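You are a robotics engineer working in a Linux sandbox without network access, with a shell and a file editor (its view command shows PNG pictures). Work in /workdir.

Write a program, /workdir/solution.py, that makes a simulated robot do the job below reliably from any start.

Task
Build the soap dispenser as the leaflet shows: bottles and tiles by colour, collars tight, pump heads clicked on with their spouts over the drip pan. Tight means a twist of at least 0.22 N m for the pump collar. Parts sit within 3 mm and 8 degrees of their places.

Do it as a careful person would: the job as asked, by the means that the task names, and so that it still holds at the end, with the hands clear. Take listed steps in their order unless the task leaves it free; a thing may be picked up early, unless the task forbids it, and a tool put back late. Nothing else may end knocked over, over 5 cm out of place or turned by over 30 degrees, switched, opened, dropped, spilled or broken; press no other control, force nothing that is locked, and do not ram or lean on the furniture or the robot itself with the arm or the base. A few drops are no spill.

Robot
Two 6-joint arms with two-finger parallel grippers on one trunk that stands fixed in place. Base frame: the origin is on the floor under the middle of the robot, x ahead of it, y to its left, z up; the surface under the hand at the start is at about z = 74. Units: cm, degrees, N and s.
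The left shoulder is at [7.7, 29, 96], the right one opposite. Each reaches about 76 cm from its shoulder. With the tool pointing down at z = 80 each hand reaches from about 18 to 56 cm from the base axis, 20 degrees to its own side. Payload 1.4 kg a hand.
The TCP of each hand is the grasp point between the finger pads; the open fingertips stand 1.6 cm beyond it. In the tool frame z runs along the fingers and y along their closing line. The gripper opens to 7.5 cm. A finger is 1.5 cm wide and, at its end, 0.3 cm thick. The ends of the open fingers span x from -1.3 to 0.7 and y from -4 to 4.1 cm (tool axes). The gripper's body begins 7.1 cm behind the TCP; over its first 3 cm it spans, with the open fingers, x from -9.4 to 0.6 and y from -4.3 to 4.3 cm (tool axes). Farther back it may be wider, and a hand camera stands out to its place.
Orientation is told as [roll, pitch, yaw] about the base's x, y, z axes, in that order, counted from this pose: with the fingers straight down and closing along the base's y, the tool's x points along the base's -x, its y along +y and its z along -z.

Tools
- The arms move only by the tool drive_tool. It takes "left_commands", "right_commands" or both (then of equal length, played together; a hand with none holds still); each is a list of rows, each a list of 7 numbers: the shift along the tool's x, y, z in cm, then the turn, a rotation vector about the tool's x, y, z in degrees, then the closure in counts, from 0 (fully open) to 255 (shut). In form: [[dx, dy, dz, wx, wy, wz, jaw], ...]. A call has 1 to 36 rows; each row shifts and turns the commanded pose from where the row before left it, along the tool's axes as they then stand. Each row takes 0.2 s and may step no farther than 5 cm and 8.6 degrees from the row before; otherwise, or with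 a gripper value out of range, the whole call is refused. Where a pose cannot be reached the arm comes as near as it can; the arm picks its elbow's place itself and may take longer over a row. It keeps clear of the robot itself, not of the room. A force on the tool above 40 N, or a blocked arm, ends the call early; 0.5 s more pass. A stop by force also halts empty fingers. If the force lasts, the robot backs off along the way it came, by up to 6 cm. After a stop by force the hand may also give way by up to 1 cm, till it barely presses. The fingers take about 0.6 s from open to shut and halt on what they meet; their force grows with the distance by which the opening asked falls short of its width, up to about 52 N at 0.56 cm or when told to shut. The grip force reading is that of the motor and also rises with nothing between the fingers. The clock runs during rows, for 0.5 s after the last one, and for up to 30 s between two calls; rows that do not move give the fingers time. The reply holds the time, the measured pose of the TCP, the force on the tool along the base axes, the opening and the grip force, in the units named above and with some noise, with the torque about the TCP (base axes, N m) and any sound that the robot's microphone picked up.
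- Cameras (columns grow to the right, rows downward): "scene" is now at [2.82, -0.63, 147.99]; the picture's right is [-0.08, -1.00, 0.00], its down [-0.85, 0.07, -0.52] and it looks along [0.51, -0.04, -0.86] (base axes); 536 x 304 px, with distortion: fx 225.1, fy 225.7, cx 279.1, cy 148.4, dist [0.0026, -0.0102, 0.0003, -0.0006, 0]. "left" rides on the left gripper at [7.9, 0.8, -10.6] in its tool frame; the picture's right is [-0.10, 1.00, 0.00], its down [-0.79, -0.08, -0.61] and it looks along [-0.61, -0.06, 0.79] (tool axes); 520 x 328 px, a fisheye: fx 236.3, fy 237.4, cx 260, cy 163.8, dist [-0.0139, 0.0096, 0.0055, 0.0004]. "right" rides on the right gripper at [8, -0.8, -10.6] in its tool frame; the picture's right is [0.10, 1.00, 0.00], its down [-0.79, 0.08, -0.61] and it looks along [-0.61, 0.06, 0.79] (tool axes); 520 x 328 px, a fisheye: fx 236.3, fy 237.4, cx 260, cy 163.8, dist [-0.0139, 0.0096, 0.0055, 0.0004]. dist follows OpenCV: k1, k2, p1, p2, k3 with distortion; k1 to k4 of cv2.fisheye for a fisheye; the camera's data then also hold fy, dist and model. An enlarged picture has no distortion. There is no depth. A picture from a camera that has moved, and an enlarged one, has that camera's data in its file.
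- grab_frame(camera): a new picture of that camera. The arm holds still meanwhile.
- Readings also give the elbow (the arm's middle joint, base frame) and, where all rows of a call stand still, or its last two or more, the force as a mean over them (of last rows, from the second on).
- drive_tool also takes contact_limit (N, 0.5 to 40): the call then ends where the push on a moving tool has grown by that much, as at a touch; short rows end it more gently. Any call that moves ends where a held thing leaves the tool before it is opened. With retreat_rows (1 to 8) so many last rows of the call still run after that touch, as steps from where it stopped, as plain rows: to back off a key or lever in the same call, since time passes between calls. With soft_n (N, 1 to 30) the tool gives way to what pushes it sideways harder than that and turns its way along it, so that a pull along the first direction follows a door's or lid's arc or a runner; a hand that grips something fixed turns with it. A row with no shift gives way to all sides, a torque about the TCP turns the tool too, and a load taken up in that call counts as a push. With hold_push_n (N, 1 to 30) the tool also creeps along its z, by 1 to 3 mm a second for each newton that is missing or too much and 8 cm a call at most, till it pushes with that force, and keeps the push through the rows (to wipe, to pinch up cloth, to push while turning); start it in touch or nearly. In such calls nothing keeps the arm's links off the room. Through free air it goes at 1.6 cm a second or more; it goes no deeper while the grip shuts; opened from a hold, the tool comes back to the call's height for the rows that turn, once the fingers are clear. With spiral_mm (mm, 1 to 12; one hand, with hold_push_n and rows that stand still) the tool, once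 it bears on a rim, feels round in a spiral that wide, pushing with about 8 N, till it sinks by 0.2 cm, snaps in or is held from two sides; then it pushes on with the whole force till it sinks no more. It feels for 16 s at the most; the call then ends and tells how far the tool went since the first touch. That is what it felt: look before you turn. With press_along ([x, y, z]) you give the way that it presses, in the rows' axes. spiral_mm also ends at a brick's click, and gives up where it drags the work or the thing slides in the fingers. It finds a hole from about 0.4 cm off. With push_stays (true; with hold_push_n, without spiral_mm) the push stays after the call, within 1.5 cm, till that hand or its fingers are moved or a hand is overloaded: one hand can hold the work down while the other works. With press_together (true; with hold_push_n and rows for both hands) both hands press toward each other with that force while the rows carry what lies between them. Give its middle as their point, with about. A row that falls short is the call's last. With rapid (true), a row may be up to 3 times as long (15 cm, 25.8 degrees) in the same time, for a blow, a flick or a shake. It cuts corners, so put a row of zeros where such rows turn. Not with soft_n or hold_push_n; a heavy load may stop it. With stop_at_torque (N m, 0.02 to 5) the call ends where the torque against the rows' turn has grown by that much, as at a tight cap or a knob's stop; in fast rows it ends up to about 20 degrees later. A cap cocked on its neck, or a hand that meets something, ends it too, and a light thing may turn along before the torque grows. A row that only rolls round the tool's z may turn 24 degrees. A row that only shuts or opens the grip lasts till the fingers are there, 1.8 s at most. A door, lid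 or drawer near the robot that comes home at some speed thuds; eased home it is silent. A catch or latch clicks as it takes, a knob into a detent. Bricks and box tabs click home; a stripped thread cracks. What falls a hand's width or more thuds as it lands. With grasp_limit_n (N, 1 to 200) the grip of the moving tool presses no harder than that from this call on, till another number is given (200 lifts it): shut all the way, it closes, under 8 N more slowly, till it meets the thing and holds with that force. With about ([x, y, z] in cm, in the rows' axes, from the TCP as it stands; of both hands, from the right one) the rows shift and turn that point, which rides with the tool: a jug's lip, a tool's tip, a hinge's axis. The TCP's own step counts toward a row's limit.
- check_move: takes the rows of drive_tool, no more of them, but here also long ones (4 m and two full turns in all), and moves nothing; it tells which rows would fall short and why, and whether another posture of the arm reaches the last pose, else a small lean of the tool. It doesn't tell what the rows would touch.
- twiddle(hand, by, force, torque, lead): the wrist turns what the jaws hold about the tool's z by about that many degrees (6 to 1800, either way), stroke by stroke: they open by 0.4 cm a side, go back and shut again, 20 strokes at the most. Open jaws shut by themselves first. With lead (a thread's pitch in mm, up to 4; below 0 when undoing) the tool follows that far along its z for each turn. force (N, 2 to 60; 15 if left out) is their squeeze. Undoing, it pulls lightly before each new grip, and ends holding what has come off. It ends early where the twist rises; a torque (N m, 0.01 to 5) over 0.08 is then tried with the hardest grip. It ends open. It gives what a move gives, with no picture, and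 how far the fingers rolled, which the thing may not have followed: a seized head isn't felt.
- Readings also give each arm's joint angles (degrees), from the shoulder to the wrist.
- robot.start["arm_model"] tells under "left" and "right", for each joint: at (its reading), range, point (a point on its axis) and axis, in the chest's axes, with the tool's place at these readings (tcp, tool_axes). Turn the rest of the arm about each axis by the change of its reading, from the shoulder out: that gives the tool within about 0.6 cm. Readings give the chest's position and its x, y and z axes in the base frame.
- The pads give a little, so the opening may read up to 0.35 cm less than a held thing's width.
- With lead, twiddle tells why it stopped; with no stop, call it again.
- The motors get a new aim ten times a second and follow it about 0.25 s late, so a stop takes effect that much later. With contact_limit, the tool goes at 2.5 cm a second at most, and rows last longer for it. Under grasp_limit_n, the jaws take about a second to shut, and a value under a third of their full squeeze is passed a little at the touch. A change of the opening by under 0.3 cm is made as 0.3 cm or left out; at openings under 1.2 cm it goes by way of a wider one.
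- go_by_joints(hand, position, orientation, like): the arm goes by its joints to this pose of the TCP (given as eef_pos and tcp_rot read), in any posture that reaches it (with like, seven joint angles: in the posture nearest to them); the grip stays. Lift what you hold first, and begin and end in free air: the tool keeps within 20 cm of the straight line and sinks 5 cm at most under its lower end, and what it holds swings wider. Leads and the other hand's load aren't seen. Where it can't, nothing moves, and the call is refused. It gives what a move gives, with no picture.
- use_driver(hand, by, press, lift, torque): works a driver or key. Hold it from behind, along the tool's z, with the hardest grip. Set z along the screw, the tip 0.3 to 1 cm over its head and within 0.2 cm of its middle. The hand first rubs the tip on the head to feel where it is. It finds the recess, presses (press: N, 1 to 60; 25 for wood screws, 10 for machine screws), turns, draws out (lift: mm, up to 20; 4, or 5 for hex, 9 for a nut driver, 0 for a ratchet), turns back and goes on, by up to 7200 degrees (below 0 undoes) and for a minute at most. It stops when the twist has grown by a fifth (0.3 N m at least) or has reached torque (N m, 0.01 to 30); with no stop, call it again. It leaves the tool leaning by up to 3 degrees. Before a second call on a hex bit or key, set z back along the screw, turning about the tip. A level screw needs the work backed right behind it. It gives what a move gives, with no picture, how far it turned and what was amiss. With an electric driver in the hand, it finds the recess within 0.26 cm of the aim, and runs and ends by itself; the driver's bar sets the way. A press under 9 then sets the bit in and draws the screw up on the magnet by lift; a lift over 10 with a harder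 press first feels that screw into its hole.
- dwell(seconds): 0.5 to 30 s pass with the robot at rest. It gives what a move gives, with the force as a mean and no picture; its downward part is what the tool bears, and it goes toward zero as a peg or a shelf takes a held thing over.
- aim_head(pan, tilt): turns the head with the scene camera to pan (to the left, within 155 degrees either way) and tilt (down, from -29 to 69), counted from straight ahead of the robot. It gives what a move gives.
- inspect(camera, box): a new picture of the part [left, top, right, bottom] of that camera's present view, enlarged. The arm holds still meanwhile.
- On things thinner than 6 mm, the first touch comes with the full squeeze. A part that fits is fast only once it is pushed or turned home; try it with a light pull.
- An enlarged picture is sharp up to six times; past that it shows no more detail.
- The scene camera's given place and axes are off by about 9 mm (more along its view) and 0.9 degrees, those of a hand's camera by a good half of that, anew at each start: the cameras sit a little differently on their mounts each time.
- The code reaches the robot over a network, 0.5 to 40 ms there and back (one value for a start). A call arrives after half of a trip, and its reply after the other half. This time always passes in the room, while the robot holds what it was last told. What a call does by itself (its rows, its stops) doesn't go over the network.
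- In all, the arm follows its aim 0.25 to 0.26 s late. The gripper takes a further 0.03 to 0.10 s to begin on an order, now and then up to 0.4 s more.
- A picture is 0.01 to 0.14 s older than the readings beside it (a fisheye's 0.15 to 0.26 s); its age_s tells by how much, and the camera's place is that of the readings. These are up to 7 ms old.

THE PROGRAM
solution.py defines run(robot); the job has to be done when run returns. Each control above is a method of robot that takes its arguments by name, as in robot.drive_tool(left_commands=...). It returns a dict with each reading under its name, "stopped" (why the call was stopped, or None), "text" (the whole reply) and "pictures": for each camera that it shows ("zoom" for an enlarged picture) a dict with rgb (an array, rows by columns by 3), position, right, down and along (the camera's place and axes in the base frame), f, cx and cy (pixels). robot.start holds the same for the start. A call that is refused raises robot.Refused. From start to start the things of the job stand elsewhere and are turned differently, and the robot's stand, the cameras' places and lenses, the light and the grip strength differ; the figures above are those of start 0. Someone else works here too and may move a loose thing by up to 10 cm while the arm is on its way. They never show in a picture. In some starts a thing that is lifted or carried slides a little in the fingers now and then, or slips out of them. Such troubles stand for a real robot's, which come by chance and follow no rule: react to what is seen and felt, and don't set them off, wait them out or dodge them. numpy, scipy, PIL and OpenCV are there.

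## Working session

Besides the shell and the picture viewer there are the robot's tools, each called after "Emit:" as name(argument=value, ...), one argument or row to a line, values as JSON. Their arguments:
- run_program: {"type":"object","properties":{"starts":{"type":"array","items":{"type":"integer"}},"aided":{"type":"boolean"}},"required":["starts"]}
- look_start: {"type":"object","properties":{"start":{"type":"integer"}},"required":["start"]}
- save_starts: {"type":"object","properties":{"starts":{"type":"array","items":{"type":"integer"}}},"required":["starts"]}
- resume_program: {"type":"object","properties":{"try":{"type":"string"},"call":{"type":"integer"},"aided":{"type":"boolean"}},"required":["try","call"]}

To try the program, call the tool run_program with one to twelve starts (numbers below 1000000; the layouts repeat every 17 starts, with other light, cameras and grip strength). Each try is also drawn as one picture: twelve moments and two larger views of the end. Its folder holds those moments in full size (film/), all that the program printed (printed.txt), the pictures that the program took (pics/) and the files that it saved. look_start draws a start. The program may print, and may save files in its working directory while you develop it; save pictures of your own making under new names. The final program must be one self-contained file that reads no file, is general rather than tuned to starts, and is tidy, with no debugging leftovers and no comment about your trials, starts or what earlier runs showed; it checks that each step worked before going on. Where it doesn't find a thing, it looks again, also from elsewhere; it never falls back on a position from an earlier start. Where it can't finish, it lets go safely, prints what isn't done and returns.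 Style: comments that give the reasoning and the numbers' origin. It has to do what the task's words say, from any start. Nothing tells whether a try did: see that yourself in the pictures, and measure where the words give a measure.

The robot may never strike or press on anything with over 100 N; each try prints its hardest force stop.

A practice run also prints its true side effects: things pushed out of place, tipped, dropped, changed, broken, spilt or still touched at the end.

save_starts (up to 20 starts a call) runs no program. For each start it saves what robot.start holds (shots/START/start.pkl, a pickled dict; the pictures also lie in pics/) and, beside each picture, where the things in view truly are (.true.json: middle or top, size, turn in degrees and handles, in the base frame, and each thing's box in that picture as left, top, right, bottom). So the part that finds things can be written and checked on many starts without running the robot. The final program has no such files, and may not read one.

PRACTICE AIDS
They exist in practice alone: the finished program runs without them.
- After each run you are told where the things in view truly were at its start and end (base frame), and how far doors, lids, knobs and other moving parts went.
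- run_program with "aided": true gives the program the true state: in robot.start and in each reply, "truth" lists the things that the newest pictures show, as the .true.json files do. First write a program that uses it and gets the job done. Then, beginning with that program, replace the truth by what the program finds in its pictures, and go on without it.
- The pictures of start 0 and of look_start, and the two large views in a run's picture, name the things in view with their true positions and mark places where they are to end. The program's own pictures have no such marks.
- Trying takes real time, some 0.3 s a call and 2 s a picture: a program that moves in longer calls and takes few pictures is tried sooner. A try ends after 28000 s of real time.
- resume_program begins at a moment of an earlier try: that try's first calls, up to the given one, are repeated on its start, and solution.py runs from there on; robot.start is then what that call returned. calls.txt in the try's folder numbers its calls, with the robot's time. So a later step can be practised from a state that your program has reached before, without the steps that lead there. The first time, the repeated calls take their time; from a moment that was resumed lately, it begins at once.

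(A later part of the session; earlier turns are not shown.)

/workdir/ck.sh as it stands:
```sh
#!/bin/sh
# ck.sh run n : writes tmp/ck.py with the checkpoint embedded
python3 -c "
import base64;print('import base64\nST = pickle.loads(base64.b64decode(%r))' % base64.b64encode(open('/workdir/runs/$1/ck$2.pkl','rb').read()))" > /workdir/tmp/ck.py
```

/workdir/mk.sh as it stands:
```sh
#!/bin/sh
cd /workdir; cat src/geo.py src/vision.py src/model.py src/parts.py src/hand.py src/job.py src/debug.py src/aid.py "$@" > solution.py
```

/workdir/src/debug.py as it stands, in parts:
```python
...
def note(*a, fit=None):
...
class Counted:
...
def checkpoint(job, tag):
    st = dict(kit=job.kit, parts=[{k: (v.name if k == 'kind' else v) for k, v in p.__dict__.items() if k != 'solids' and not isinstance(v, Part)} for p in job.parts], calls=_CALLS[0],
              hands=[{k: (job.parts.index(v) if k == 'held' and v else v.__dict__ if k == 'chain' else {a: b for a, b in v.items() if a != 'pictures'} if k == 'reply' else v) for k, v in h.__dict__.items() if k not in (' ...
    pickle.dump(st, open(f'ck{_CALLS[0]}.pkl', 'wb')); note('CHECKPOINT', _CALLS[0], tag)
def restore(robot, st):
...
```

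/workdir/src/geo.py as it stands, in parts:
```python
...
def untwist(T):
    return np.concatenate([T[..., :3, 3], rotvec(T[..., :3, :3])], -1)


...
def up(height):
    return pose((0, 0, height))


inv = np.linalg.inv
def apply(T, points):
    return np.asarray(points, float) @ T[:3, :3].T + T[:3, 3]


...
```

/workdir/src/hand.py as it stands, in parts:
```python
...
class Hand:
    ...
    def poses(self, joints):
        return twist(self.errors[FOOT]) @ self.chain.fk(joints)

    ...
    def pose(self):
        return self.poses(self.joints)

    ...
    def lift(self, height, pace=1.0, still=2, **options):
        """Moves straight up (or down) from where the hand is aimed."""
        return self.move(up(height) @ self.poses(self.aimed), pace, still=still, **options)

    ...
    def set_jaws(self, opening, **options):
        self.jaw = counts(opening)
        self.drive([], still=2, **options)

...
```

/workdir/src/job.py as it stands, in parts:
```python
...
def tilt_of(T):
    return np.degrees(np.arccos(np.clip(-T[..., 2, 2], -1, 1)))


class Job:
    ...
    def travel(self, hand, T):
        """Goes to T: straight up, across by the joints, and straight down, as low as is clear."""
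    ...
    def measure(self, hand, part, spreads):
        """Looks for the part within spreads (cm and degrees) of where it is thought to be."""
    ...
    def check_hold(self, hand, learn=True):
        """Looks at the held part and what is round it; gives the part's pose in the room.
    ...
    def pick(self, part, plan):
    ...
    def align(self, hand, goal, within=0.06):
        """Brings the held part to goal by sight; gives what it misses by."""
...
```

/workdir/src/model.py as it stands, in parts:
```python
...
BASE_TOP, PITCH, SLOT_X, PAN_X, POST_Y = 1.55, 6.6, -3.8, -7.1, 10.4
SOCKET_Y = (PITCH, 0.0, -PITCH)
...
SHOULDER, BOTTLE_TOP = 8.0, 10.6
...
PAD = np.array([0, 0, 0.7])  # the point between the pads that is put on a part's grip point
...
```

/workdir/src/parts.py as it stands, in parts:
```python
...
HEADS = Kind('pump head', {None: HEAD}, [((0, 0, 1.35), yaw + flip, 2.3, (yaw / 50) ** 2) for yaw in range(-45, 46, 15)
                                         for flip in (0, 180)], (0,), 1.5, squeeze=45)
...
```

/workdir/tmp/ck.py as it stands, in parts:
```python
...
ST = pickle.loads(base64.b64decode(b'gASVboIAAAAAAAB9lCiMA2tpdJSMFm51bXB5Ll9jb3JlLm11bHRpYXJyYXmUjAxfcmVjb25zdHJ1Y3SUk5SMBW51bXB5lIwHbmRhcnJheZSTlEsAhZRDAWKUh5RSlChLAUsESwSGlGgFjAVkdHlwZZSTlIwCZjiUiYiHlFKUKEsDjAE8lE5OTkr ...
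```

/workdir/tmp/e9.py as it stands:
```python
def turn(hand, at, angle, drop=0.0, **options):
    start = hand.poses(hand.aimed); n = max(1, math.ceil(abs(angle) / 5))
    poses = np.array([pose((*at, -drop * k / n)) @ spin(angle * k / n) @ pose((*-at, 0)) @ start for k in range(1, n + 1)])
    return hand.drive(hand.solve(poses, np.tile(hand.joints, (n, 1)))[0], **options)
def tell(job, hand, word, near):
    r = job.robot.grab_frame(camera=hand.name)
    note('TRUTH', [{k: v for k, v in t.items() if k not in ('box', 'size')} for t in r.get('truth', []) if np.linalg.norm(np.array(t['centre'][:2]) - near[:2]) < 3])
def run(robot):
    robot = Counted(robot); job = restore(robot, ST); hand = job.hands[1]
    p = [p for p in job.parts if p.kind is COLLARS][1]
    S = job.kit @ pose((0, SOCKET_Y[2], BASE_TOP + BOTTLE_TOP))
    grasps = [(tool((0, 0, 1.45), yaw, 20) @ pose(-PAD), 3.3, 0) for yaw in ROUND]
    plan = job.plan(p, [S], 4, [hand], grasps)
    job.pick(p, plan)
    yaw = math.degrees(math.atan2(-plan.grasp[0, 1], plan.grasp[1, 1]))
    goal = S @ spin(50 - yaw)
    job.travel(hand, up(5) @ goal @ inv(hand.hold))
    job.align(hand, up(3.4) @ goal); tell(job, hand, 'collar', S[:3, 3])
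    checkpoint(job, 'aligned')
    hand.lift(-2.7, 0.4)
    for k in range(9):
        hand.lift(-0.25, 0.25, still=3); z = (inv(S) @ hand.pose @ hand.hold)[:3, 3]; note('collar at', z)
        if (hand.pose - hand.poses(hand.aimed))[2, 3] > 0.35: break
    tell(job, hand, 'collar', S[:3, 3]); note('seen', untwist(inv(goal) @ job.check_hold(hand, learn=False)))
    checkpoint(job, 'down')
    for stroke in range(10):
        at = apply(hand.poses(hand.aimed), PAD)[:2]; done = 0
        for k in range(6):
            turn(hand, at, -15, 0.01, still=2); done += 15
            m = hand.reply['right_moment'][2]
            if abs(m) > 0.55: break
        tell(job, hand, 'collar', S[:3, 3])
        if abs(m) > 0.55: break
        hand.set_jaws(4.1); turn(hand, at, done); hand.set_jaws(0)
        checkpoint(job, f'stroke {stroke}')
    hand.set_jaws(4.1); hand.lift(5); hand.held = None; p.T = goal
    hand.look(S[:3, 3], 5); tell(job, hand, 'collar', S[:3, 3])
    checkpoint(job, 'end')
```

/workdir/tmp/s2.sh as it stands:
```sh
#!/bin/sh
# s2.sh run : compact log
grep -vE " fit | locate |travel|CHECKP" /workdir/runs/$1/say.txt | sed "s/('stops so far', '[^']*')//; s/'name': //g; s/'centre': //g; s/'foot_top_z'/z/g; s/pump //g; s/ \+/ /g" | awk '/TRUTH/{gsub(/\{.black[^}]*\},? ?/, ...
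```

```bash
cd /workdir && tmp/s2.sh 013_start2 420 | sed "s/'tilt'/t/g; s/'yaw'/y/g; s/refill //"
```

```text
592 > r 2 [47.11 -7.12 87.21] lag [-0.09 0.1 -0.09] [-0.06 -0.1 0.08] F [-0.18 0.34 0.41] M [-0.01 0.04 0.04] w 4.13 0.1 
593 > r 3 [47.08 -7.13 87.49] lag [-0.08 0.09 -0.3 ] [-0.21 0.1 0.08] F [ 0.1 0.42 -1.98] M [ 0.02 -0.02 -0.01] w 4.13 0.0 
594 > r 2 [47.11 -7.15 87.58] lag [-0.07 0.05 -0.21] [ 0.06 0.11 -0.07] F [ 0.11 0.32 -0.14] M [-0.06 0. -0.05] w 3.2 46.7 {'grasp_limit_n': 50} 
595 > r 3 [47.06 -7.17 87.53] lag [-0.14 0.11 0.04] [0.04 0.1 0.03] F [3.39 2.09 4.6 ] M [-0.09 -0.06 -0.02] w 3.2 46.4 
600 > r 20 [47.12 -6.45 87.53] lag [ 0.02 0.45 -0. ] [ 0.8 -0. 0.64] F [-5.68 -3.46 0.72] M [ 0.09 -0.01 0.04] w 3.2 46.0 {'stop_at_torque': 0.15} 
600 
600 TRUTH [{'orange bottle', [47.6, -6.8, 81.9], y: 0.0, t: 1, z: [76.5, 87.2]}, {'insert', [47.7, -6.8, 83.8], y: -55.0, t: 1, z: [77.3, 90.3]}, {'collar', [47.7, -6.9, 86.7], y: 9.0, t: 1, z: [85.7, 87.8]}] 
601 > r 2 [47.17 -6.5 87.54] lag [ 0.03 0.35 -0.02] [ 0.33 -0.27 0.47] F [-0.87 -0.76 0.79] M [ 0.07 -0.03 0.05] w 4.11 0.0 
606 > r 19 [47.17 -7.14 87.53] lag [ 0. 0.16 -0.09] [-0.09 -0.33 -0.18] F [-1.9 -0.7 -0.1] M [ 0.01 0.01 -0.02] w 4.11 0.0 
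607 > r 2 [47.08 -7.08 87.56] lag [-0.07 0.17 -0.06] [0.08 0.02 0.13] F [0.29 0.23 1.42] M [ 0.01 0.01 -0.01] w 3.22 45.5 
608 > r 3 [47.08 -7.08 87.56] lag [-0.09 0.17 0.1 ] [0.05 0.08 0.13] F [5.1 3.04 5.42] M [-0.01 -0.01 0. ] w 3.22 46.1 
614 > r 20 [47.15 -6.43 87.49] lag [0.07 0.47 0.03] [ 0.86 -0.22 0.51] F [-7.34 -4.37 0.26] M [ 0.09 -0.03 0.05] w 3.22 45.5 {'stop_at_torque': 0.15} 
614 
614 TRUTH [{'orange bottle', [47.6, -6.7, 81.9], y: -1.0, t: 1, z: [76.5, 87.2]}, {'insert', [47.6, -6.8, 83.8], y: -55.0, t: 1, z: [77.3, 90.3]}, {'collar', [47.7, -6.8, 86.7], y: -80.0, t: 1, z: [85.6, 87.7]}] 
616 > r 2 [47.03 -6.58 87.32] lag [-0.12 0.28 -0.11] [ 0.24 -0.09 0.3 ] F [-1.48 -0.9 -0.52] M [0.05 0.03 0. ] w 4.11 0.1 
620 > r 19 [47.09 -7.06 87.44] lag [-0.04 0.19 -0.11] [ 0.18 -0.06 0.03] F [-2.7 -1.4 -0.9] M [0. 0.01 0.01] w 4.11 0.1 
621 > r 2 [47.02 -7.09 87.38] lag [-0.08 0.18 -0.14] [ 0.33 -0.19 -0.07] F [3.44 1.99 1.14] M [-0.05 0.01 0.05] w 3.22 45.4 
622 > r 3 [47.03 -7.07 87.39] lag [-0.08 0.16 0.03] [ 0.28 0. -0.04] F [1.16 0.73 3.32] M [-0.04 0.04 -0.01] w 3.22 45.7 
625 > r 20 [46.94 -6.92 87.44] lag [-0.17 0.12 -0.09] [ 0.91 3.15 66.38] F [-0.3 -0.5 0. ] M [ 0.01 -0.02 0. ] w 3.22 46.2 {'stop_at_torque': 0.15} stopped in row 6 (right hand): the torque grew by the amount asked; the commanded pose is now the measured one ('stopped in row 6 (right hand)', 'the torque grew by the amount asked; the commanded pose is now the measured one') 
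625 , 72.2, 49.5, 93.0, 2.9]
right_elbow: [22.69, -20.4, 116.01]
right joints allow a turn about the tool's z of: [120.0, -120.0]
chest position: [-0.01, 0.0, 96.0]
chest axes: [[1.0, 0.0, 0.0], [0.0, 1.0, 0.0], [0.0, 0.0, 1.0]]
head pan, tilt: [1.1, 62.2]
stops so far: 1, the hardest at 45 N
stopped in row 6 (right hand): the torque grew by the amount asked; the commanded pose is now the measured one 
625 TRUTH [{'orange bottle', [47.6, -6.7, 81.8], y: 0.0, t: 1, z: [76.5, 87.2]}, {'insert', [47.6, -6.7, 83.8], y: -55.0, t: 1, z: [77.3, 90.2]}, {'collar', [47.6, -6.7, 86.6], y: -102.0, t: 1, z: [85.6, 87.6]}] 
627 > r 4 [46.93 -6.94 87.44] lag [ 0.03 -0.02 0.02] [ 0.19 -0.18 1.3 ] F [1.51 0.63 0.6 ] M [ 0.01 -0.05 0.2 ] w 3.22 45.8 
628 > r 4 [46.96 -6.93 87.45] lag [ 0.04 -0.02 0.03] [ 0.22 -0.06 1.89] F [2.08 0.57 0.46] M [ 0. -0.06 0.26] w 3.22 45.3 
629 > r 4 [46.98 -6.88 87.48] lag [0.03 0.01 0.02] [0.16 0.02 2.26] F [-3.85 -3.23 -0.03] M [ 0.02 -0.06 0.3 ] w 3.22 46.2 
631 > r 4 [47. -6.88 87.47] lag [ 0.04 -0. 0.02] [0.14 0.02 2.42] F [-5.1 -4.02 -0.01] M [ 0.01 -0.08 0.38] w 3.22 46.4 
631 TRUTH [{'orange bottle', [47.6, -6.7, 81.8], y: -2.0, t: 1, z: [76.5, 87.2]}, {'insert', [47.6, -6.6, 83.8], y: -57.0, t: 1, z: [77.3, 90.2]}, {'collar', [47.7, -6.7, 86.6], y: -110.0, t: 1, z: [85.6, 87.6]}] 
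632 > r 4 [47. -6.87 87.48] lag [ 0.05 -0. 0.02] [0.08 0.11 2.98] F [-2.57 -2.33 0.04] M [ 0.03 -0.08 0.46] w 3.22 46.0 
634 > r 4 [46.99 -6.85 87.45] lag [ 0.03 0. -0. ] [-0.14 0.07 3.28] F [ 1.2 -0.06 1.37] M [ 0.02 -0.03 0.54] w 3.22 45.6 
635 > r 4 [47.01 -6.84 87.45] lag [0.04 0.01 0. ] [-0.14 0.4 3.56] F [-4.74 -3.9 0.04] M [ 0.08 -0.03 0.59] w 3.22 46.0 
636 > r 4 [47.06 -6.81 87.46] lag [ 0.05 -0. -0. ] [-0.22 0.11 3.69] F [-3.23 -2.04 0.36] M [ 0.03 -0.05 0.63] w 3.25 46.7 
636 TRUTH [{'orange bottle', [47.6, -6.6, 81.8], y: -2.0, t: 1, z: [76.5, 87.1]}, {'insert', [47.6, -6.6, 83.8], y: -58.0, t: 1, z: [77.3, 90.2]}, {'collar', [47.6, -6.6, 86.6], y: -116.0, t: 1, z: [85.6, 87.6]}] 
638 > r 4 [46.97 -6.81 87.44] lag [-0.01 0.01 -0.01] [-0.18 0.24 3.67] F [-1.23 -1.46 0.52] M [ 0.06 -0.01 0.61] w 3.25 47.9 
639 > r 4 [47. -6.74 87.45] lag [ 0.01 0.07 -0.01] [-0.2 -0.03 3.32] F [-2.93 -2.77 0.31] M [ 0.02 -0.07 0.5 ] w 3.28 48.6 
640 > r 4 [47.08 -6.68 87.48] lag [0.09 0.12 0.02] [-0.07 0.01 2.43] F [-3.86 -2.92 0.13] M [-0.01 0.04 0.42] w 3.25 47.5 
642 > r 4 [47.12 -6.66 87.47] lag [0.13 0.14 0.02] [0.06 0.04 2.14] F [-0.08 -0.48 0.66] M [ 0.02 -0.06 0.39] w 3.25 47.8 
642 TRUTH [{'orange bottle', [47.6, -6.6, 81.8], y: -2.0, t: 0, z: [76.5, 87.1]}, {'insert', [47.5, -6.6, 83.8], y: -58.0, t: 0, z: [77.3, 90.2]}, {'collar', [47.6, -6.7, 86.6], y: -118.0, t: 0, z: [85.6, 87.6]}] 
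643 > r 4 [47.16 -6.65 87.43] lag [ 0.16 0.13 -0.03] [ 0.17 -0.04 1.65] F [-4.62 -3.39 0.17] M [ 0.06 -0.03 0.27] w 3.25 46.9 
644 > r 4 [47.18 -6.61 87.43] lag [ 0.17 0.17 -0.03] [ 0.2 -0.02 1.23] F [-0.79 -0.78 0.71] M [ 0.04 -0.02 0.23] w 3.22 44.8 
646 > r 4 [47.21 -6.49 87.43] lag [ 0.17 0.26 -0.02] [ 0.33 -0.43 1.27] F [-3.65 -2.97 0.07] M [ 0.06 -0.01 0.22] w 3.2 44.4 
647 > r 4 [47.13 -6.5 87.46] lag [ 0.17 0.14 -0.01] [0.32 0. 2.21] F [1.03 0. 0.29] M [-0.05 0.01 0.33] w 3.2 44.2 
647 TRUTH [{'orange bottle', [47.5, -6.7, 81.8], y: -2.0, t: 0, z: [76.5, 87.1]}, {'insert', [47.5, -6.6, 83.8], y: -58.0, t: 0, z: [77.3, 90.2]}, {'collar', [47.5, -6.7, 86.6], y: -118.0, t: 0, z: [85.6, 87.6]}] 
648 > r 4 [47.2 -6.57 87.46] lag [ 0.18 0.14 -0.01] [0.05 0.09 3.08] F [ 1.63 -0.07 0.24] M [0.03 0. 0.51] w 3.2 44.2 
650 > r 4 [47.2 -6.61 87.46] lag [ 0.15 0.13 -0.01] [-0.03 0.14 3.71] F [-5.89 -4.28 -1.62] M [0.03 0.01 0.6 ] w 3.2 44.1 
651 > r 4 [47.18 -6.58 87.46] lag [ 0.13 0.16 -0.01] [-0.26 0.36 4.08] F [-0.27 -1.21 0.02] M [ 0.07 -0.05 0.73] w 3.2 44.1 
652 > r 4 [47.16 -6.55 87.45] lag [ 0.1 0.18 -0.02] [-0.2 0.28 4.68] F [-3.18 -3.52 -0.37] M [0.05 0.02 0.78] w 3.2 44.9 
652 TRUTH [{'orange bottle', [47.5, -6.6, 81.8], y: -2.0, t: 0, z: [76.5, 87.1]}, {'insert', [47.5, -6.6, 83.8], y: -59.0, t: 0, z: [77.3, 90.2]}, {'collar', [47.5, -6.6, 86.6], y: -121.0, t: 0, z: [85.6, 87.6]}] 
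654 > r 4 [47.21 -6.54 87.46] lag [ 0.14 0.15 -0.02] [-0.06 0.16 4.31] F [2.85 1.28 1.61] M [0.06 0.03 0.73] w 3.2 45.3 
655 > r 4 [47.24 -6.52 87.44] lag [ 0.15 0.19 -0.03] [-0.1 0.11 2.97] F [-2.57 -2.23 -0.51] M [ 0.07 -0.05 0.53] w 3.25 46.6 
656 > r 4 [47.24 -6.52 87.43] lag [ 0.14 0.19 -0.04] [-0.03 0.11 3.06] F [-0.96 -1.16 0.19] M [ 0.06 -0.04 0.56] w 3.25 47.1 
658 > r 4 [47.2 -6.48 87.44] lag [ 0.08 0.22 -0.04] [0.16 0.15 2.59] F [2.37 1.71 1.46] M [ 0.06 -0.02 0.41] w 3.25 47.9 
658 TRUTH [{'orange bottle', [47.5, -6.6, 81.8], y: -2.0, t: 1, z: [76.5, 87.1]}, {'insert', [47.5, -6.6, 83.8], y: -59.0, t: 1, z: [77.3, 90.2]}, {'collar', [47.5, -6.6, 86.6], y: -122.0, t: 1, z: [85.6, 87.6]}] 
```

```bash
cd /workdir && grep CHECKP runs/013_start2/say.txt; N=$(grep CHECKP runs/013_start2/say.txt | awk '{print $3}'); ./ck.sh 013_start2 $N; python3 - <<'E'
s=open('/workdir/tmp/e9.py').read()
s=s[:s.index('def run(')]+'''def run(robot):
    robot = Counted(robot); job = restore(robot, ST); hand = job.hands[1]; p = hand.held
    S = job.kit @ pose((0, SOCKET_Y[2], BASE_TOP + BOTTLE_TOP))
    at = apply(hand.poses(hand.aimed), PAD)[:2]
    for k in range(8):
        turn(hand, at, -3, 0, still=3)
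        if abs(hand.reply['right_moment'][2]) > 0.42: break
    tell(job, hand, 'collar', S[:3, 3])
    turn(hand, at, 2.5, 0, still=2)
    hand.set_jaws(4.3); hand.held = None; hand.lift(5); p.T = up(-1.5) @ S
    job.measure(hand, p, [.1, .1, .3, 1, 1, 1]); note('collar', untwist(inv(S) @ p.T)); p.built = True
    tell(job, hand, 'collar', S[:3, 3])
    p = [p for p in job.parts if p.kind is HEADS][1]
    goal = up(1.9) @ S
    plan = job.plan(p, [goal], 1.5, [hand]); note(tilt_of(goal @ plan.grasp))
    job.pick(p, plan)
    job.travel(hand, up(3.5) @ goal @ inv(hand.hold))
    job.align(hand, up(3.45) @ S); tell(job, hand, 'collar', S[:3, 3])
    checkpoint(job, 'aligned')
    for k in range(24):
        hand.lift(-0.15, 0.15, still=3); z = (inv(S) @ hand.pose @ hand.hold)[:3, 3]; note('head at', z)
        if k % 3 == 2: tell(job, hand, 'collar', S[:3, 3])
        if hand.force[2] > 33: break
    tell(job, hand, 'collar', S[:3, 3]); note('seen', untwist(inv(S) @ job.check_hold(hand, learn=False)))
    for k in range(8):
        hand.lift(0.25, 0.25, still=3); z = (inv(S) @ hand.pose @ hand.hold)[:3, 3]; note('head at', z)
        if hand.force[2] < -6: break
    tell(job, hand, 'collar', S[:3, 3])
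    hand.set_jaws(3.3); hand.held = None; hand.lift(4); p.T = goal
    job.measure(hand, p, [.1, .1, .4, 1, 1, 3]); note('head', untwist(inv(S) @ p.T)); tell(job, hand, 'collar', S[:3, 3])
'''
open('/workdir/tmp/e11.py','w').write(s)
E
./mk.sh tmp/ck.py tmp/e11.py
```

```text
625 CHECKPOINT 515 first stop 
```

Emit:
resume_program(
  try="013_start2",
  call=515,
  aided=true,
)

```text
start 2: the program ran to its end; ended at 706 s after 77 calls; force stops 0; side effects: none; picture: runs/014_start2/film.png
truly, at the start (base frame, cm): green refill bottle middle [52.0, 28.8, 80.2], turned -80.0 degrees; green name tile middle [37.5, 17.4, 76.4], turned -90.0 degrees; pump insert middle [50.5, -20.5, 82.1], turned -90.0 degrees; pink refill bottle middle [50.1, 16.1, 80.2], turned -141.0 degrees; pink name tile middle [37.5, 33.0, 76.4], turned -90.0 degrees; pump insert middle [50.5, -26.0, 82.1], turned -90.0 degrees; orange refill bottle middle [51.5, 36.3, 80.2], turned 43.0 degrees; orange name tile middle [37.5, 25.2, 76.4], turned -90.0 degrees; pump insert middle [50.5, -31.5, 82.1], turned -90.0 degrees; black yoke middle [33.0, 0.0, 76.2], turned -90.0 degrees; steel drip pan middle [26.6, 19.3, 75.6], turned 98.0 degrees; pump collar middle [45.3, -20.3, 75.9], turned -92.0 degrees; pump head middle [25.8, -12.3, 75.8], turned -84.0 degrees; pump collar middle [38.8, -29.0, 75.9], turned -101.0 degrees; pump head middle [31.5, -24.2, 75.8], turned -105.0 degrees; pump collar middle [37.4, -36.9, 75.9], turned 75.0 degrees
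truly, at the end (base frame, cm): green refill bottle middle [47.6, 6.6, 81.8], turned -91.0 degrees; green name tile middle [42.7, 7.2, 78.0], turned -94.0 degrees; pump insert middle [47.6, 6.6, 83.7], turned -90.0 degrees; pink refill bottle middle [47.6, 0.0, 81.8], turned 91.0 degrees; pink name tile middle [43.7, -0.1, 78.0], turned -90.0 degrees; pump insert middle [47.6, -0.1, 83.7], turned -75.0 degrees; orange refill bottle middle [47.5, -6.7, 81.8], turned 0.0 degrees; orange name tile middle [43.8, -6.6, 78.0], turned -89.0 degrees; pump insert middle [47.5, -6.7, 83.7], turned -55.0 degrees; black yoke middle [47.5, -0.1, 84.9], turned -90.0 degrees; steel drip pan middle [40.3, -0.1, 77.5], turned 92.0 degrees; pump collar middle [45.3, -20.3, 75.9], turned -92.0 degrees; pump head middle [25.8, -12.3, 75.8], turned -84.0 degrees; pump collar middle [47.5, -6.7, 86.6], turned -110.0 degrees; pump head middle [45.4, -6.7, 90.2], turned -90.0 degrees; pump collar middle [37.4, -36.9, 75.9], turned 75.0 degrees
```

```bash
cd /workdir && tmp/s2.sh 014_start2 520 | sed "s/'tilt'/t/g; s/'yaw'/y/g; s/refill //; s/{'orange[^}]*}, //" | awk '/ > /{sub(/\] \[[^]]*\] F/,"] F")} {print}'
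```

```text
627 > r 4 [46.94 -6.91 87.51] lag [-0. 0. -0.05] F [-3.15 -2.08 -2.09] M [-0.03 -0.02 0.19] w 3.22 45.4 
628 > r 4 [46.97 -6.92 87.52] lag [ 0.04 -0.01 0.05] F [-2.2 -1.68 -0.06] M [ 0.03 -0.04 0.33] w 3.22 46.5 
629 > r 4 [46.97 -6.9 87.51] lag [ 0.05 -0. 0.03] F [-4.55 -3.5 0.18] M [ 0.04 -0.05 0.3 ] w 3.22 45.8 
631 > r 4 [46.97 -6.9 87.51] lag [ 0.06 -0.01 0.04] F [-5.45 -4.19 -0.13] M [ 0.03 -0.06 0.43] w 3.22 46.0 
631 TRUTH [{'insert', [47.6, -6.7, 83.8], y: -57.0, t: 1, z: [77.4, 90.3]}, {'collar', [47.6, -6.7, 86.7], y: -111.0, t: 1, z: [85.6, 87.7]}] 
632 > r 3 [46.91 -6.93 87.44] lag [-0.06 0.08 -0.04] F [5.04 4.16 2.52] M [-0.05 -0.07 0.08] w 3.22 45.9 
633 > r 2 [46.9 -6.91 87.46] lag [-0.01 -0.01 -0.02] F [1.58 1.09 0.17] M [0.02 0.01 0.04] w 4.34 0.0 
635 > r 7 [46.94 -6.88 92.39] lag [ 0.03 0.01 -0.14] F [-1.79 -0.85 -1.71] M [ 0.02 -0.01 0.02] w 4.34 0.1 
635 collar [-0.09 0.01 -1.53 -0.81 -1.13 0.01] 
635 TRUTH [{'insert', [47.5, -6.6, 83.7], y: -56.0, t: 0, z: [77.3, 90.2]}, {'collar', [47.6, -6.6, 86.6], y: -111.0, t: 0, z: [85.6, 87.6]}] 
635 20.0 
639 > r 16 [ 33.27 -24.57 81.93] lag [-0.06 -0.02 0.11] F [ 0.36 -0.09 1.69] M [0.02 0.04 0.02] w 3.93 0.0 
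641 > r 6 [ 33.34 -24.6 78.73] lag [-0.01 -0.02 0.04] F [-0.14 0.01 1.83] M [-0.01 0.04 -0.04] w 3.93 0.0 
641 pick miss [ 0.01 -0.03 1.87] 
643 > r 4 [ 33.31 -24.61 76.95] lag [-0.01 -0.03 0.07] F [-0.5 -0.1 1.6] M [0. 0. 0.] w 3.93 0.1 
644 > r 2 [ 33.27 -24.62 76.9 ] lag [-0.05 0.01 0.04] F [-0.11 0.02 0.55] M [-0.01 0.02 -0.01] w 2.16 40.9 {'grasp_limit_n': 45} 
646 > r 5 [ 33.26 -24.63 79.87] lag [-0.09 -0.05 -0.02] F [-0.02 0.12 -2.84] M [ 0.02 -0.03 -0.04] w 2.16 40.5 
650 > r 17 [47.18 -6.61 94.38] lag [-0.1 -0.05 -0.15] F [7.04 4.91 1.68] M [-0.02 0.02 0.05] w 2.16 41.5 
652 > r 6 [47.19 -6.52 92.54] lag [-0.07 0.02 -0.01] F [ 1.35 1.11 -0.48] M [-0.01 0.02 0. ] w 2.16 41.8 
652 align [-0.06 -0.01 -0.04 -0.11 -0.34 -0.34] 
654 > r 6 [47.23 -6.54 92.65] lag [-0.04 0. 0.08] F [-1.11 -0.13 -0.1 ] M [-0.05 0.04 0. ] w 2.16 41.1 
654 align [-0.02 0.01 0.16 -0.06 -0.06 0.05] 
654 TRUTH [{'insert', [47.5, -6.6, 83.7], y: -56.0, t: 0, z: [77.3, 90.2]}, {'collar', [47.6, -6.6, 86.6], y: -111.0, t: 0, z: [85.6, 87.6]}, {'head', [45.5, -6.8, 91.7], y: -90.0, t: 1, z: [90.8, 92.7]}] 
656 > r 5 [47.29 -6.54 92.56] lag [-0.09 -0. 0.06] F [1.72 1.15 1.06] M [-0.04 -0.02 0. ] w 2.16 41.1 
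656 head at [0.02 0.01 3.45] 
657 > r 5 [47.28 -6.55 92.41] lag [-0.05 -0.02 0.06] F [2.25 2.28 1.1 ] M [-0.02 0. -0.03] w 2.16 40.6 
657 head at [ 0. -0. 3.3] 
659 > r 5 [47.26 -6.56 92.22] lag [-0.07 -0.01 -0.01] F [-0.78 -0.57 -0.98] M [-0.01 -0.02 -0.03] w 2.16 41.0 
659 head at [-0.02 -0.01 3.11] 
659 TRUTH [{'insert', [47.5, -6.6, 83.7], y: -56.0, t: 0, z: [77.3, 90.2]}, {'collar', [47.6, -6.6, 86.6], y: -111.0, t: 0, z: [85.6, 87.6]}, {'head', [45.5, -6.8, 91.2], y: -90.0, t: 1, z: [90.2, 92.2]}] 
660 > r 5 [47.27 -6.55 92.1 ] lag [-0.04 0.02 0.05] F [5.88 4.44 3.92] M [-0.06 -0.01 0. ] w 2.16 40.9 
660 head at [-0. -0.01 2.99] 
662 > r 5 [47.31 -6.53 92.05] lag [-0.02 0.05 0.16] F [5.26 3.8 3.49] M [-0.03 0.03 0.01] w 2.16 40.8 
662 head at [0.04 0.02 2.94] 
663 > r 5 [47.26 -6.56 91.98] lag [-0.03 0.02 0.23] F [4.59 3.92 4.54] M [-0.01 -0.02 0.01] w 2.16 40.9 
663 head at [-0.01 -0.01 2.87] 
663 TRUTH [{'insert', [47.6, -6.6, 83.7], y: -56.0, t: 0, z: [77.3, 90.2]}, {'collar', [47.6, -6.7, 86.6], y: -111.0, t: 0, z: [85.6, 87.6]}, {'head', [45.5, -6.7, 91.0], y: -90.0, t: 0, z: [90.0, 92.0]}] 
665 > r 5 [47.28 -6.53 91.88] lag [-0.01 0.01 0.34] F [1. 1.78 4.59] M [-0.01 -0.01 -0.04] w 2.16 41.1 
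665 head at [0.01 0.02 2.77] 
666 > r 5 [47.28 -6.53 91.75] lag [-0.04 0.06 0.34] F [0.25 0.76 5.14] M [-0.02 0. -0.01] w 2.16 41.0 
666 head at [0.01 0.02 2.64] 
668 > r 5 [47.22 -6.55 91.65] lag [-0.08 0.07 0.35] F [3.65 3.19 7.32] M [0.02 0. 0.01] w 2.16 40.8 
668 head at [-0.04 0.01 2.54] 
668 TRUTH [{'insert', [47.6, -6.6, 83.7], y: -56.0, t: 0, z: [77.3, 90.2]}, {'collar', [47.6, -6.7, 86.6], y: -110.0, t: 0, z: [85.6, 87.6]}, {'head', [45.5, -6.7, 90.7], y: -90.0, t: 1, z: [89.7, 91.7]}] 
670 > r 5 [47.23 -6.54 91.62] lag [-0.07 0.07 0.47] F [0.18 0.79 7.35] M [ 0.03 0. -0.02] w 2.16 40.8 
670 head at [-0.04 0.02 2.51] 
671 > r 5 [47.22 -6.55 91.55] lag [-0.09 0.11 0.54] F [2.24 1.79 8.7 ] M [ 0.06 -0.02 -0.05] w 2.16 40.6 
671 head at [-0.03 0.01 2.44] 
673 > r 5 [47.25 -6.53 91.45] lag [-0.05 0.11 0.59] F [ 3.05 2.62 11.09] M [0.08 0.02 0.01] w 2.16 41.3 
673 head at [-0.01 0.03 2.34] 
673 TRUTH [{'insert', [47.6, -6.6, 83.7], y: -56.0, t: 0, z: [77.3, 90.2]}, {'collar', [47.6, -6.7, 86.6], y: -110.0, t: 0, z: [85.6, 87.6]}, {'head', [45.5, -6.7, 90.6], y: -90.0, t: 1, z: [89.6, 91.5]}] 
674 > r 5 [47.29 -6.51 91.35] lag [-0.03 0.11 0.72] F [-4.72 -2.27 7.74] M [ 0.12 -0.03 -0.03] w 2.16 41.0 
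674 head at [0.03 0.06 2.24] 
676 > r 5 [47.25 -6.54 91.36] lag [-0.04 0.09 0.8 ] F [ 1.71 1.65 12.98] M [0.07 0.03 0. ] w 2.16 40.9 
676 head at [-0. 0.03 2.25] 
677 > r 5 [47.29 -6.51 91.28] lag [-0.03 0.12 0.93] F [ 0.14 0.51 13.39] M [ 0.1 0.06 -0.02] w 2.16 40.9 
677 head at [0.05 0.06 2.17] 
677 TRUTH [{'insert', [47.6, -6.6, 83.7], y: -55.0, t: 0, z: [77.3, 90.2]}, {'collar', [47.6, -6.7, 86.6], y: -110.0, t: 0, z: [85.6, 87.6]}, {'head', [45.5, -6.7, 90.5], y: -90.0, t: 1, z: [89.5, 91.5]}] 
679 > r 5 [47.24 -6.54 91.09] lag [-0.05 0.11 0.82] F [-4.02 -1.93 10.44] M [ 0.09 -0.02 -0.01] w 2.16 41.4 
679 head at [-0.01 0.03 1.98] 
680 > r 5 [47.24 -6.55 90.94] lag [-0.02 0.06 0.82] F [ 1.43 2.3 13.96] M [ 0.12 -0.04 -0.05] w 2.16 41.1 ('heard', 'snap') 
680 head at [-0.01 0.02 1.83] 
682 > r 5 [47.23 -6.54 90.9 ] lag [-0.03 0.06 0.92] F [ 0.51 1.86 15.53] M [ 0.06 0.07 -0.02] w 2.16 41.0 
682 head at [-0.02 0.02 1.8 ] 
682 TRUTH [{'insert', [47.6, -6.6, 83.7], y: -55.0, t: 0, z: [77.3, 90.2]}, {'collar', [47.6, -6.7, 86.6], y: -110.0, t: 0, z: [85.6, 87.6]}, {'head', [45.5, -6.7, 90.1], y: -90.0, t: 1, z: [89.1, 91.1]}] 
684 > r 5 [47.25 -6.54 90.89] lag [-0.03 0.08 1.06] F [ 0.46 1.86 17.28] M [ 0.08 0.1 -0.01] w 2.16 40.6 
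684 head at [0.01 0.03 1.79] 
685 > r 5 [47.29 -6.51 90.87] lag [-0.03 0.08 1.17] F [ 0.22 1.68 18.58] M [ 0.12 0.08 -0.01] w 2.16 40.7 
685 head at [0.06 0.07 1.77] 
687 > r 5 [47.33 -6.5 90.84] lag [-0.03 0.08 1.27] F [-0.42 1.06 19.85] M [ 0.08 0.07 -0.02] w 2.16 40.6 
687 head at [0.09 0.08 1.73] 
687 TRUTH [{'insert', [47.6, -6.6, 83.7], y: -55.0, t: 0, z: [77.3, 90.2]}, {'collar', [47.7, -6.7, 86.6], y: -110.0, t: 0, z: [85.6, 87.6]}, {'head', [45.5, -6.7, 90.1], y: -90.0, t: 1, z: [89.1, 91.1]}] 
688 > r 5 [47.29 -6.51 90.77] lag [-0.03 0.08 1.37] F [-1.2 0.9 21.46] M [ 0.11 0.03 -0.05] w 2.16 41.0 
688 head at [0.06 0.06 1.66] 
690 > r 5 [47.31 -6.5 90.75] lag [-0.02 0.08 1.48] F [-1.81 0.54 22.52] M [ 0.15 0.07 -0.04] w 2.16 41.1 
690 head at [0.08 0.08 1.65] 
691 > r 5 [47.26 -6.53 90.65] lag [-0.03 0.08 1.57] F [-2.46 0.07 23.58] M [ 0.11 0.03 -0.04] w 2.16 40.8 
691 head at [0.03 0.04 1.55] 
691 TRUTH [{'insert', [47.6, -6.6, 83.7], y: -55.0, t: 0, z: [77.3, 90.2]}, {'collar', [47.7, -6.6, 86.6], y: -110.0, t: 0, z: [85.6, 87.6]}, {'head', [45.5, -6.6, 90.1], y: -90.0, t: 2, z: [89.1, 91.1]}] 
691 TRUTH [{'insert', [47.6, -6.6, 83.7], y: -55.0, t: 0, z: [77.3, 90.2]}, {'collar', [47.7, -6.6, 86.6], y: -110.0, t: 0, z: [85.6, 87.6]}, {'head', [45.5, -6.6, 90.1], y: -90.0, t: 2, z: [89.1, 91.1]}] 
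691 seen [ 0.03 0.12 1.99 1.06 -1.4 0.3 ] 
693 > r 4 [47.27 -6.53 90.77] lag [-0. 0.12 1.31] F [-4.39 -1.89 18.67] M [ 0.09 0.05 -0.05] w 2.16 41.0 
693 head at [0.04 0.05 1.67] 
694 > r 4 [47.27 -6.52 90.9 ] lag [-0. 0.11 1.12] F [-6.08 -2.84 14.58] M [ 0.1 -0.04 -0.01] w 2.16 40.6 
694 head at [0.05 0.06 1.8 ] 
696 > r 4 [47.28 -6.51 90.95] lag [0.01 0.12 0.92] F [-6.57 -3.24 11.55] M [ 0.07 -0.04 -0.01] w 2.16 40.9 
696 head at [0.05 0.06 1.85] 
697 > r 4 [47.29 -6.51 91. ] lag [0.03 0.1 0.72] F [-5.19 -2.19 8.24] M [ 0.06 -0.06 -0.04] w 2.16 40.8 
697 head at [0.06 0.07 1.9 ] 
698 > r 4 [47.29 -6.5 91.02] lag [0.03 0.15 0.5 ] F [-6.81 -3.52 4.52] M [ 0.01 -0.09 -0.01] w 2.16 41.1 
698 head at [0.05 0.07 1.92] 
700 > r 4 [47.3 -6.49 91.11] lag [0.04 0.15 0.33] F [-6.63 -3.65 1.39] M [ 0.02 -0.09 -0.02] w 2.16 41.4 
700 head at [0.06 0.08 2. ] 
701 > r 4 [47.23 -6.53 91.15] lag [-0.02 0.1 0.12] F [-6.74 -4.28 -1.93] M [ 0.03 -0.05 0. ] w 2.16 40.4 
701 head at [-0.02 0.03 2.04] 
702 > r 4 [47.2 -6.54 91.31] lag [-0.04 0.07 0.01] F [-6.31 -3.87 -2.59] M [ 0.03 -0.01 0.05] w 2.16 40.9 
702 head at [-0.06 0.02 2.2 ] 
702 TRUTH [{'insert', [47.5, -6.7, 83.9], y: -55.0, t: 0, z: [77.4, 90.3]}, {'collar', [47.6, -6.7, 86.7], y: -110.0, t: 0, z: [85.7, 87.7]}, {'head', [45.4, -6.8, 90.3], y: -90.0, t: 1, z: [89.3, 91.3]}] 
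704 > r 2 [47.05 -6.65 91.17] lag [-0.14 -0.06 -0.08] F [2.53 1.99 0.19] M [0.03 0. 0.01] w 3.28 0.0 
705 > r 6 [47.06 -6.64 95.17] lag [-0.16 -0.04 0.01] F [-4.82 -3.39 -2.27] M [0. 0.02 0.03] w 3.28 0.1 
705 head [-0.04 0.04 1.99 -0.19 -0.79 0.14] 
705 TRUTH [{'insert', [47.5, -6.7, 83.7], y: -55.0, t: 0, z: [77.3, 90.2]}, {'collar', [47.5, -6.7, 86.6], y: -110.0, t: 0, z: [85.6, 87.6]}, {'head', [45.4, -6.7, 90.2], y: -90.0, t: 0, z: [89.2, 91.1]}] 
```

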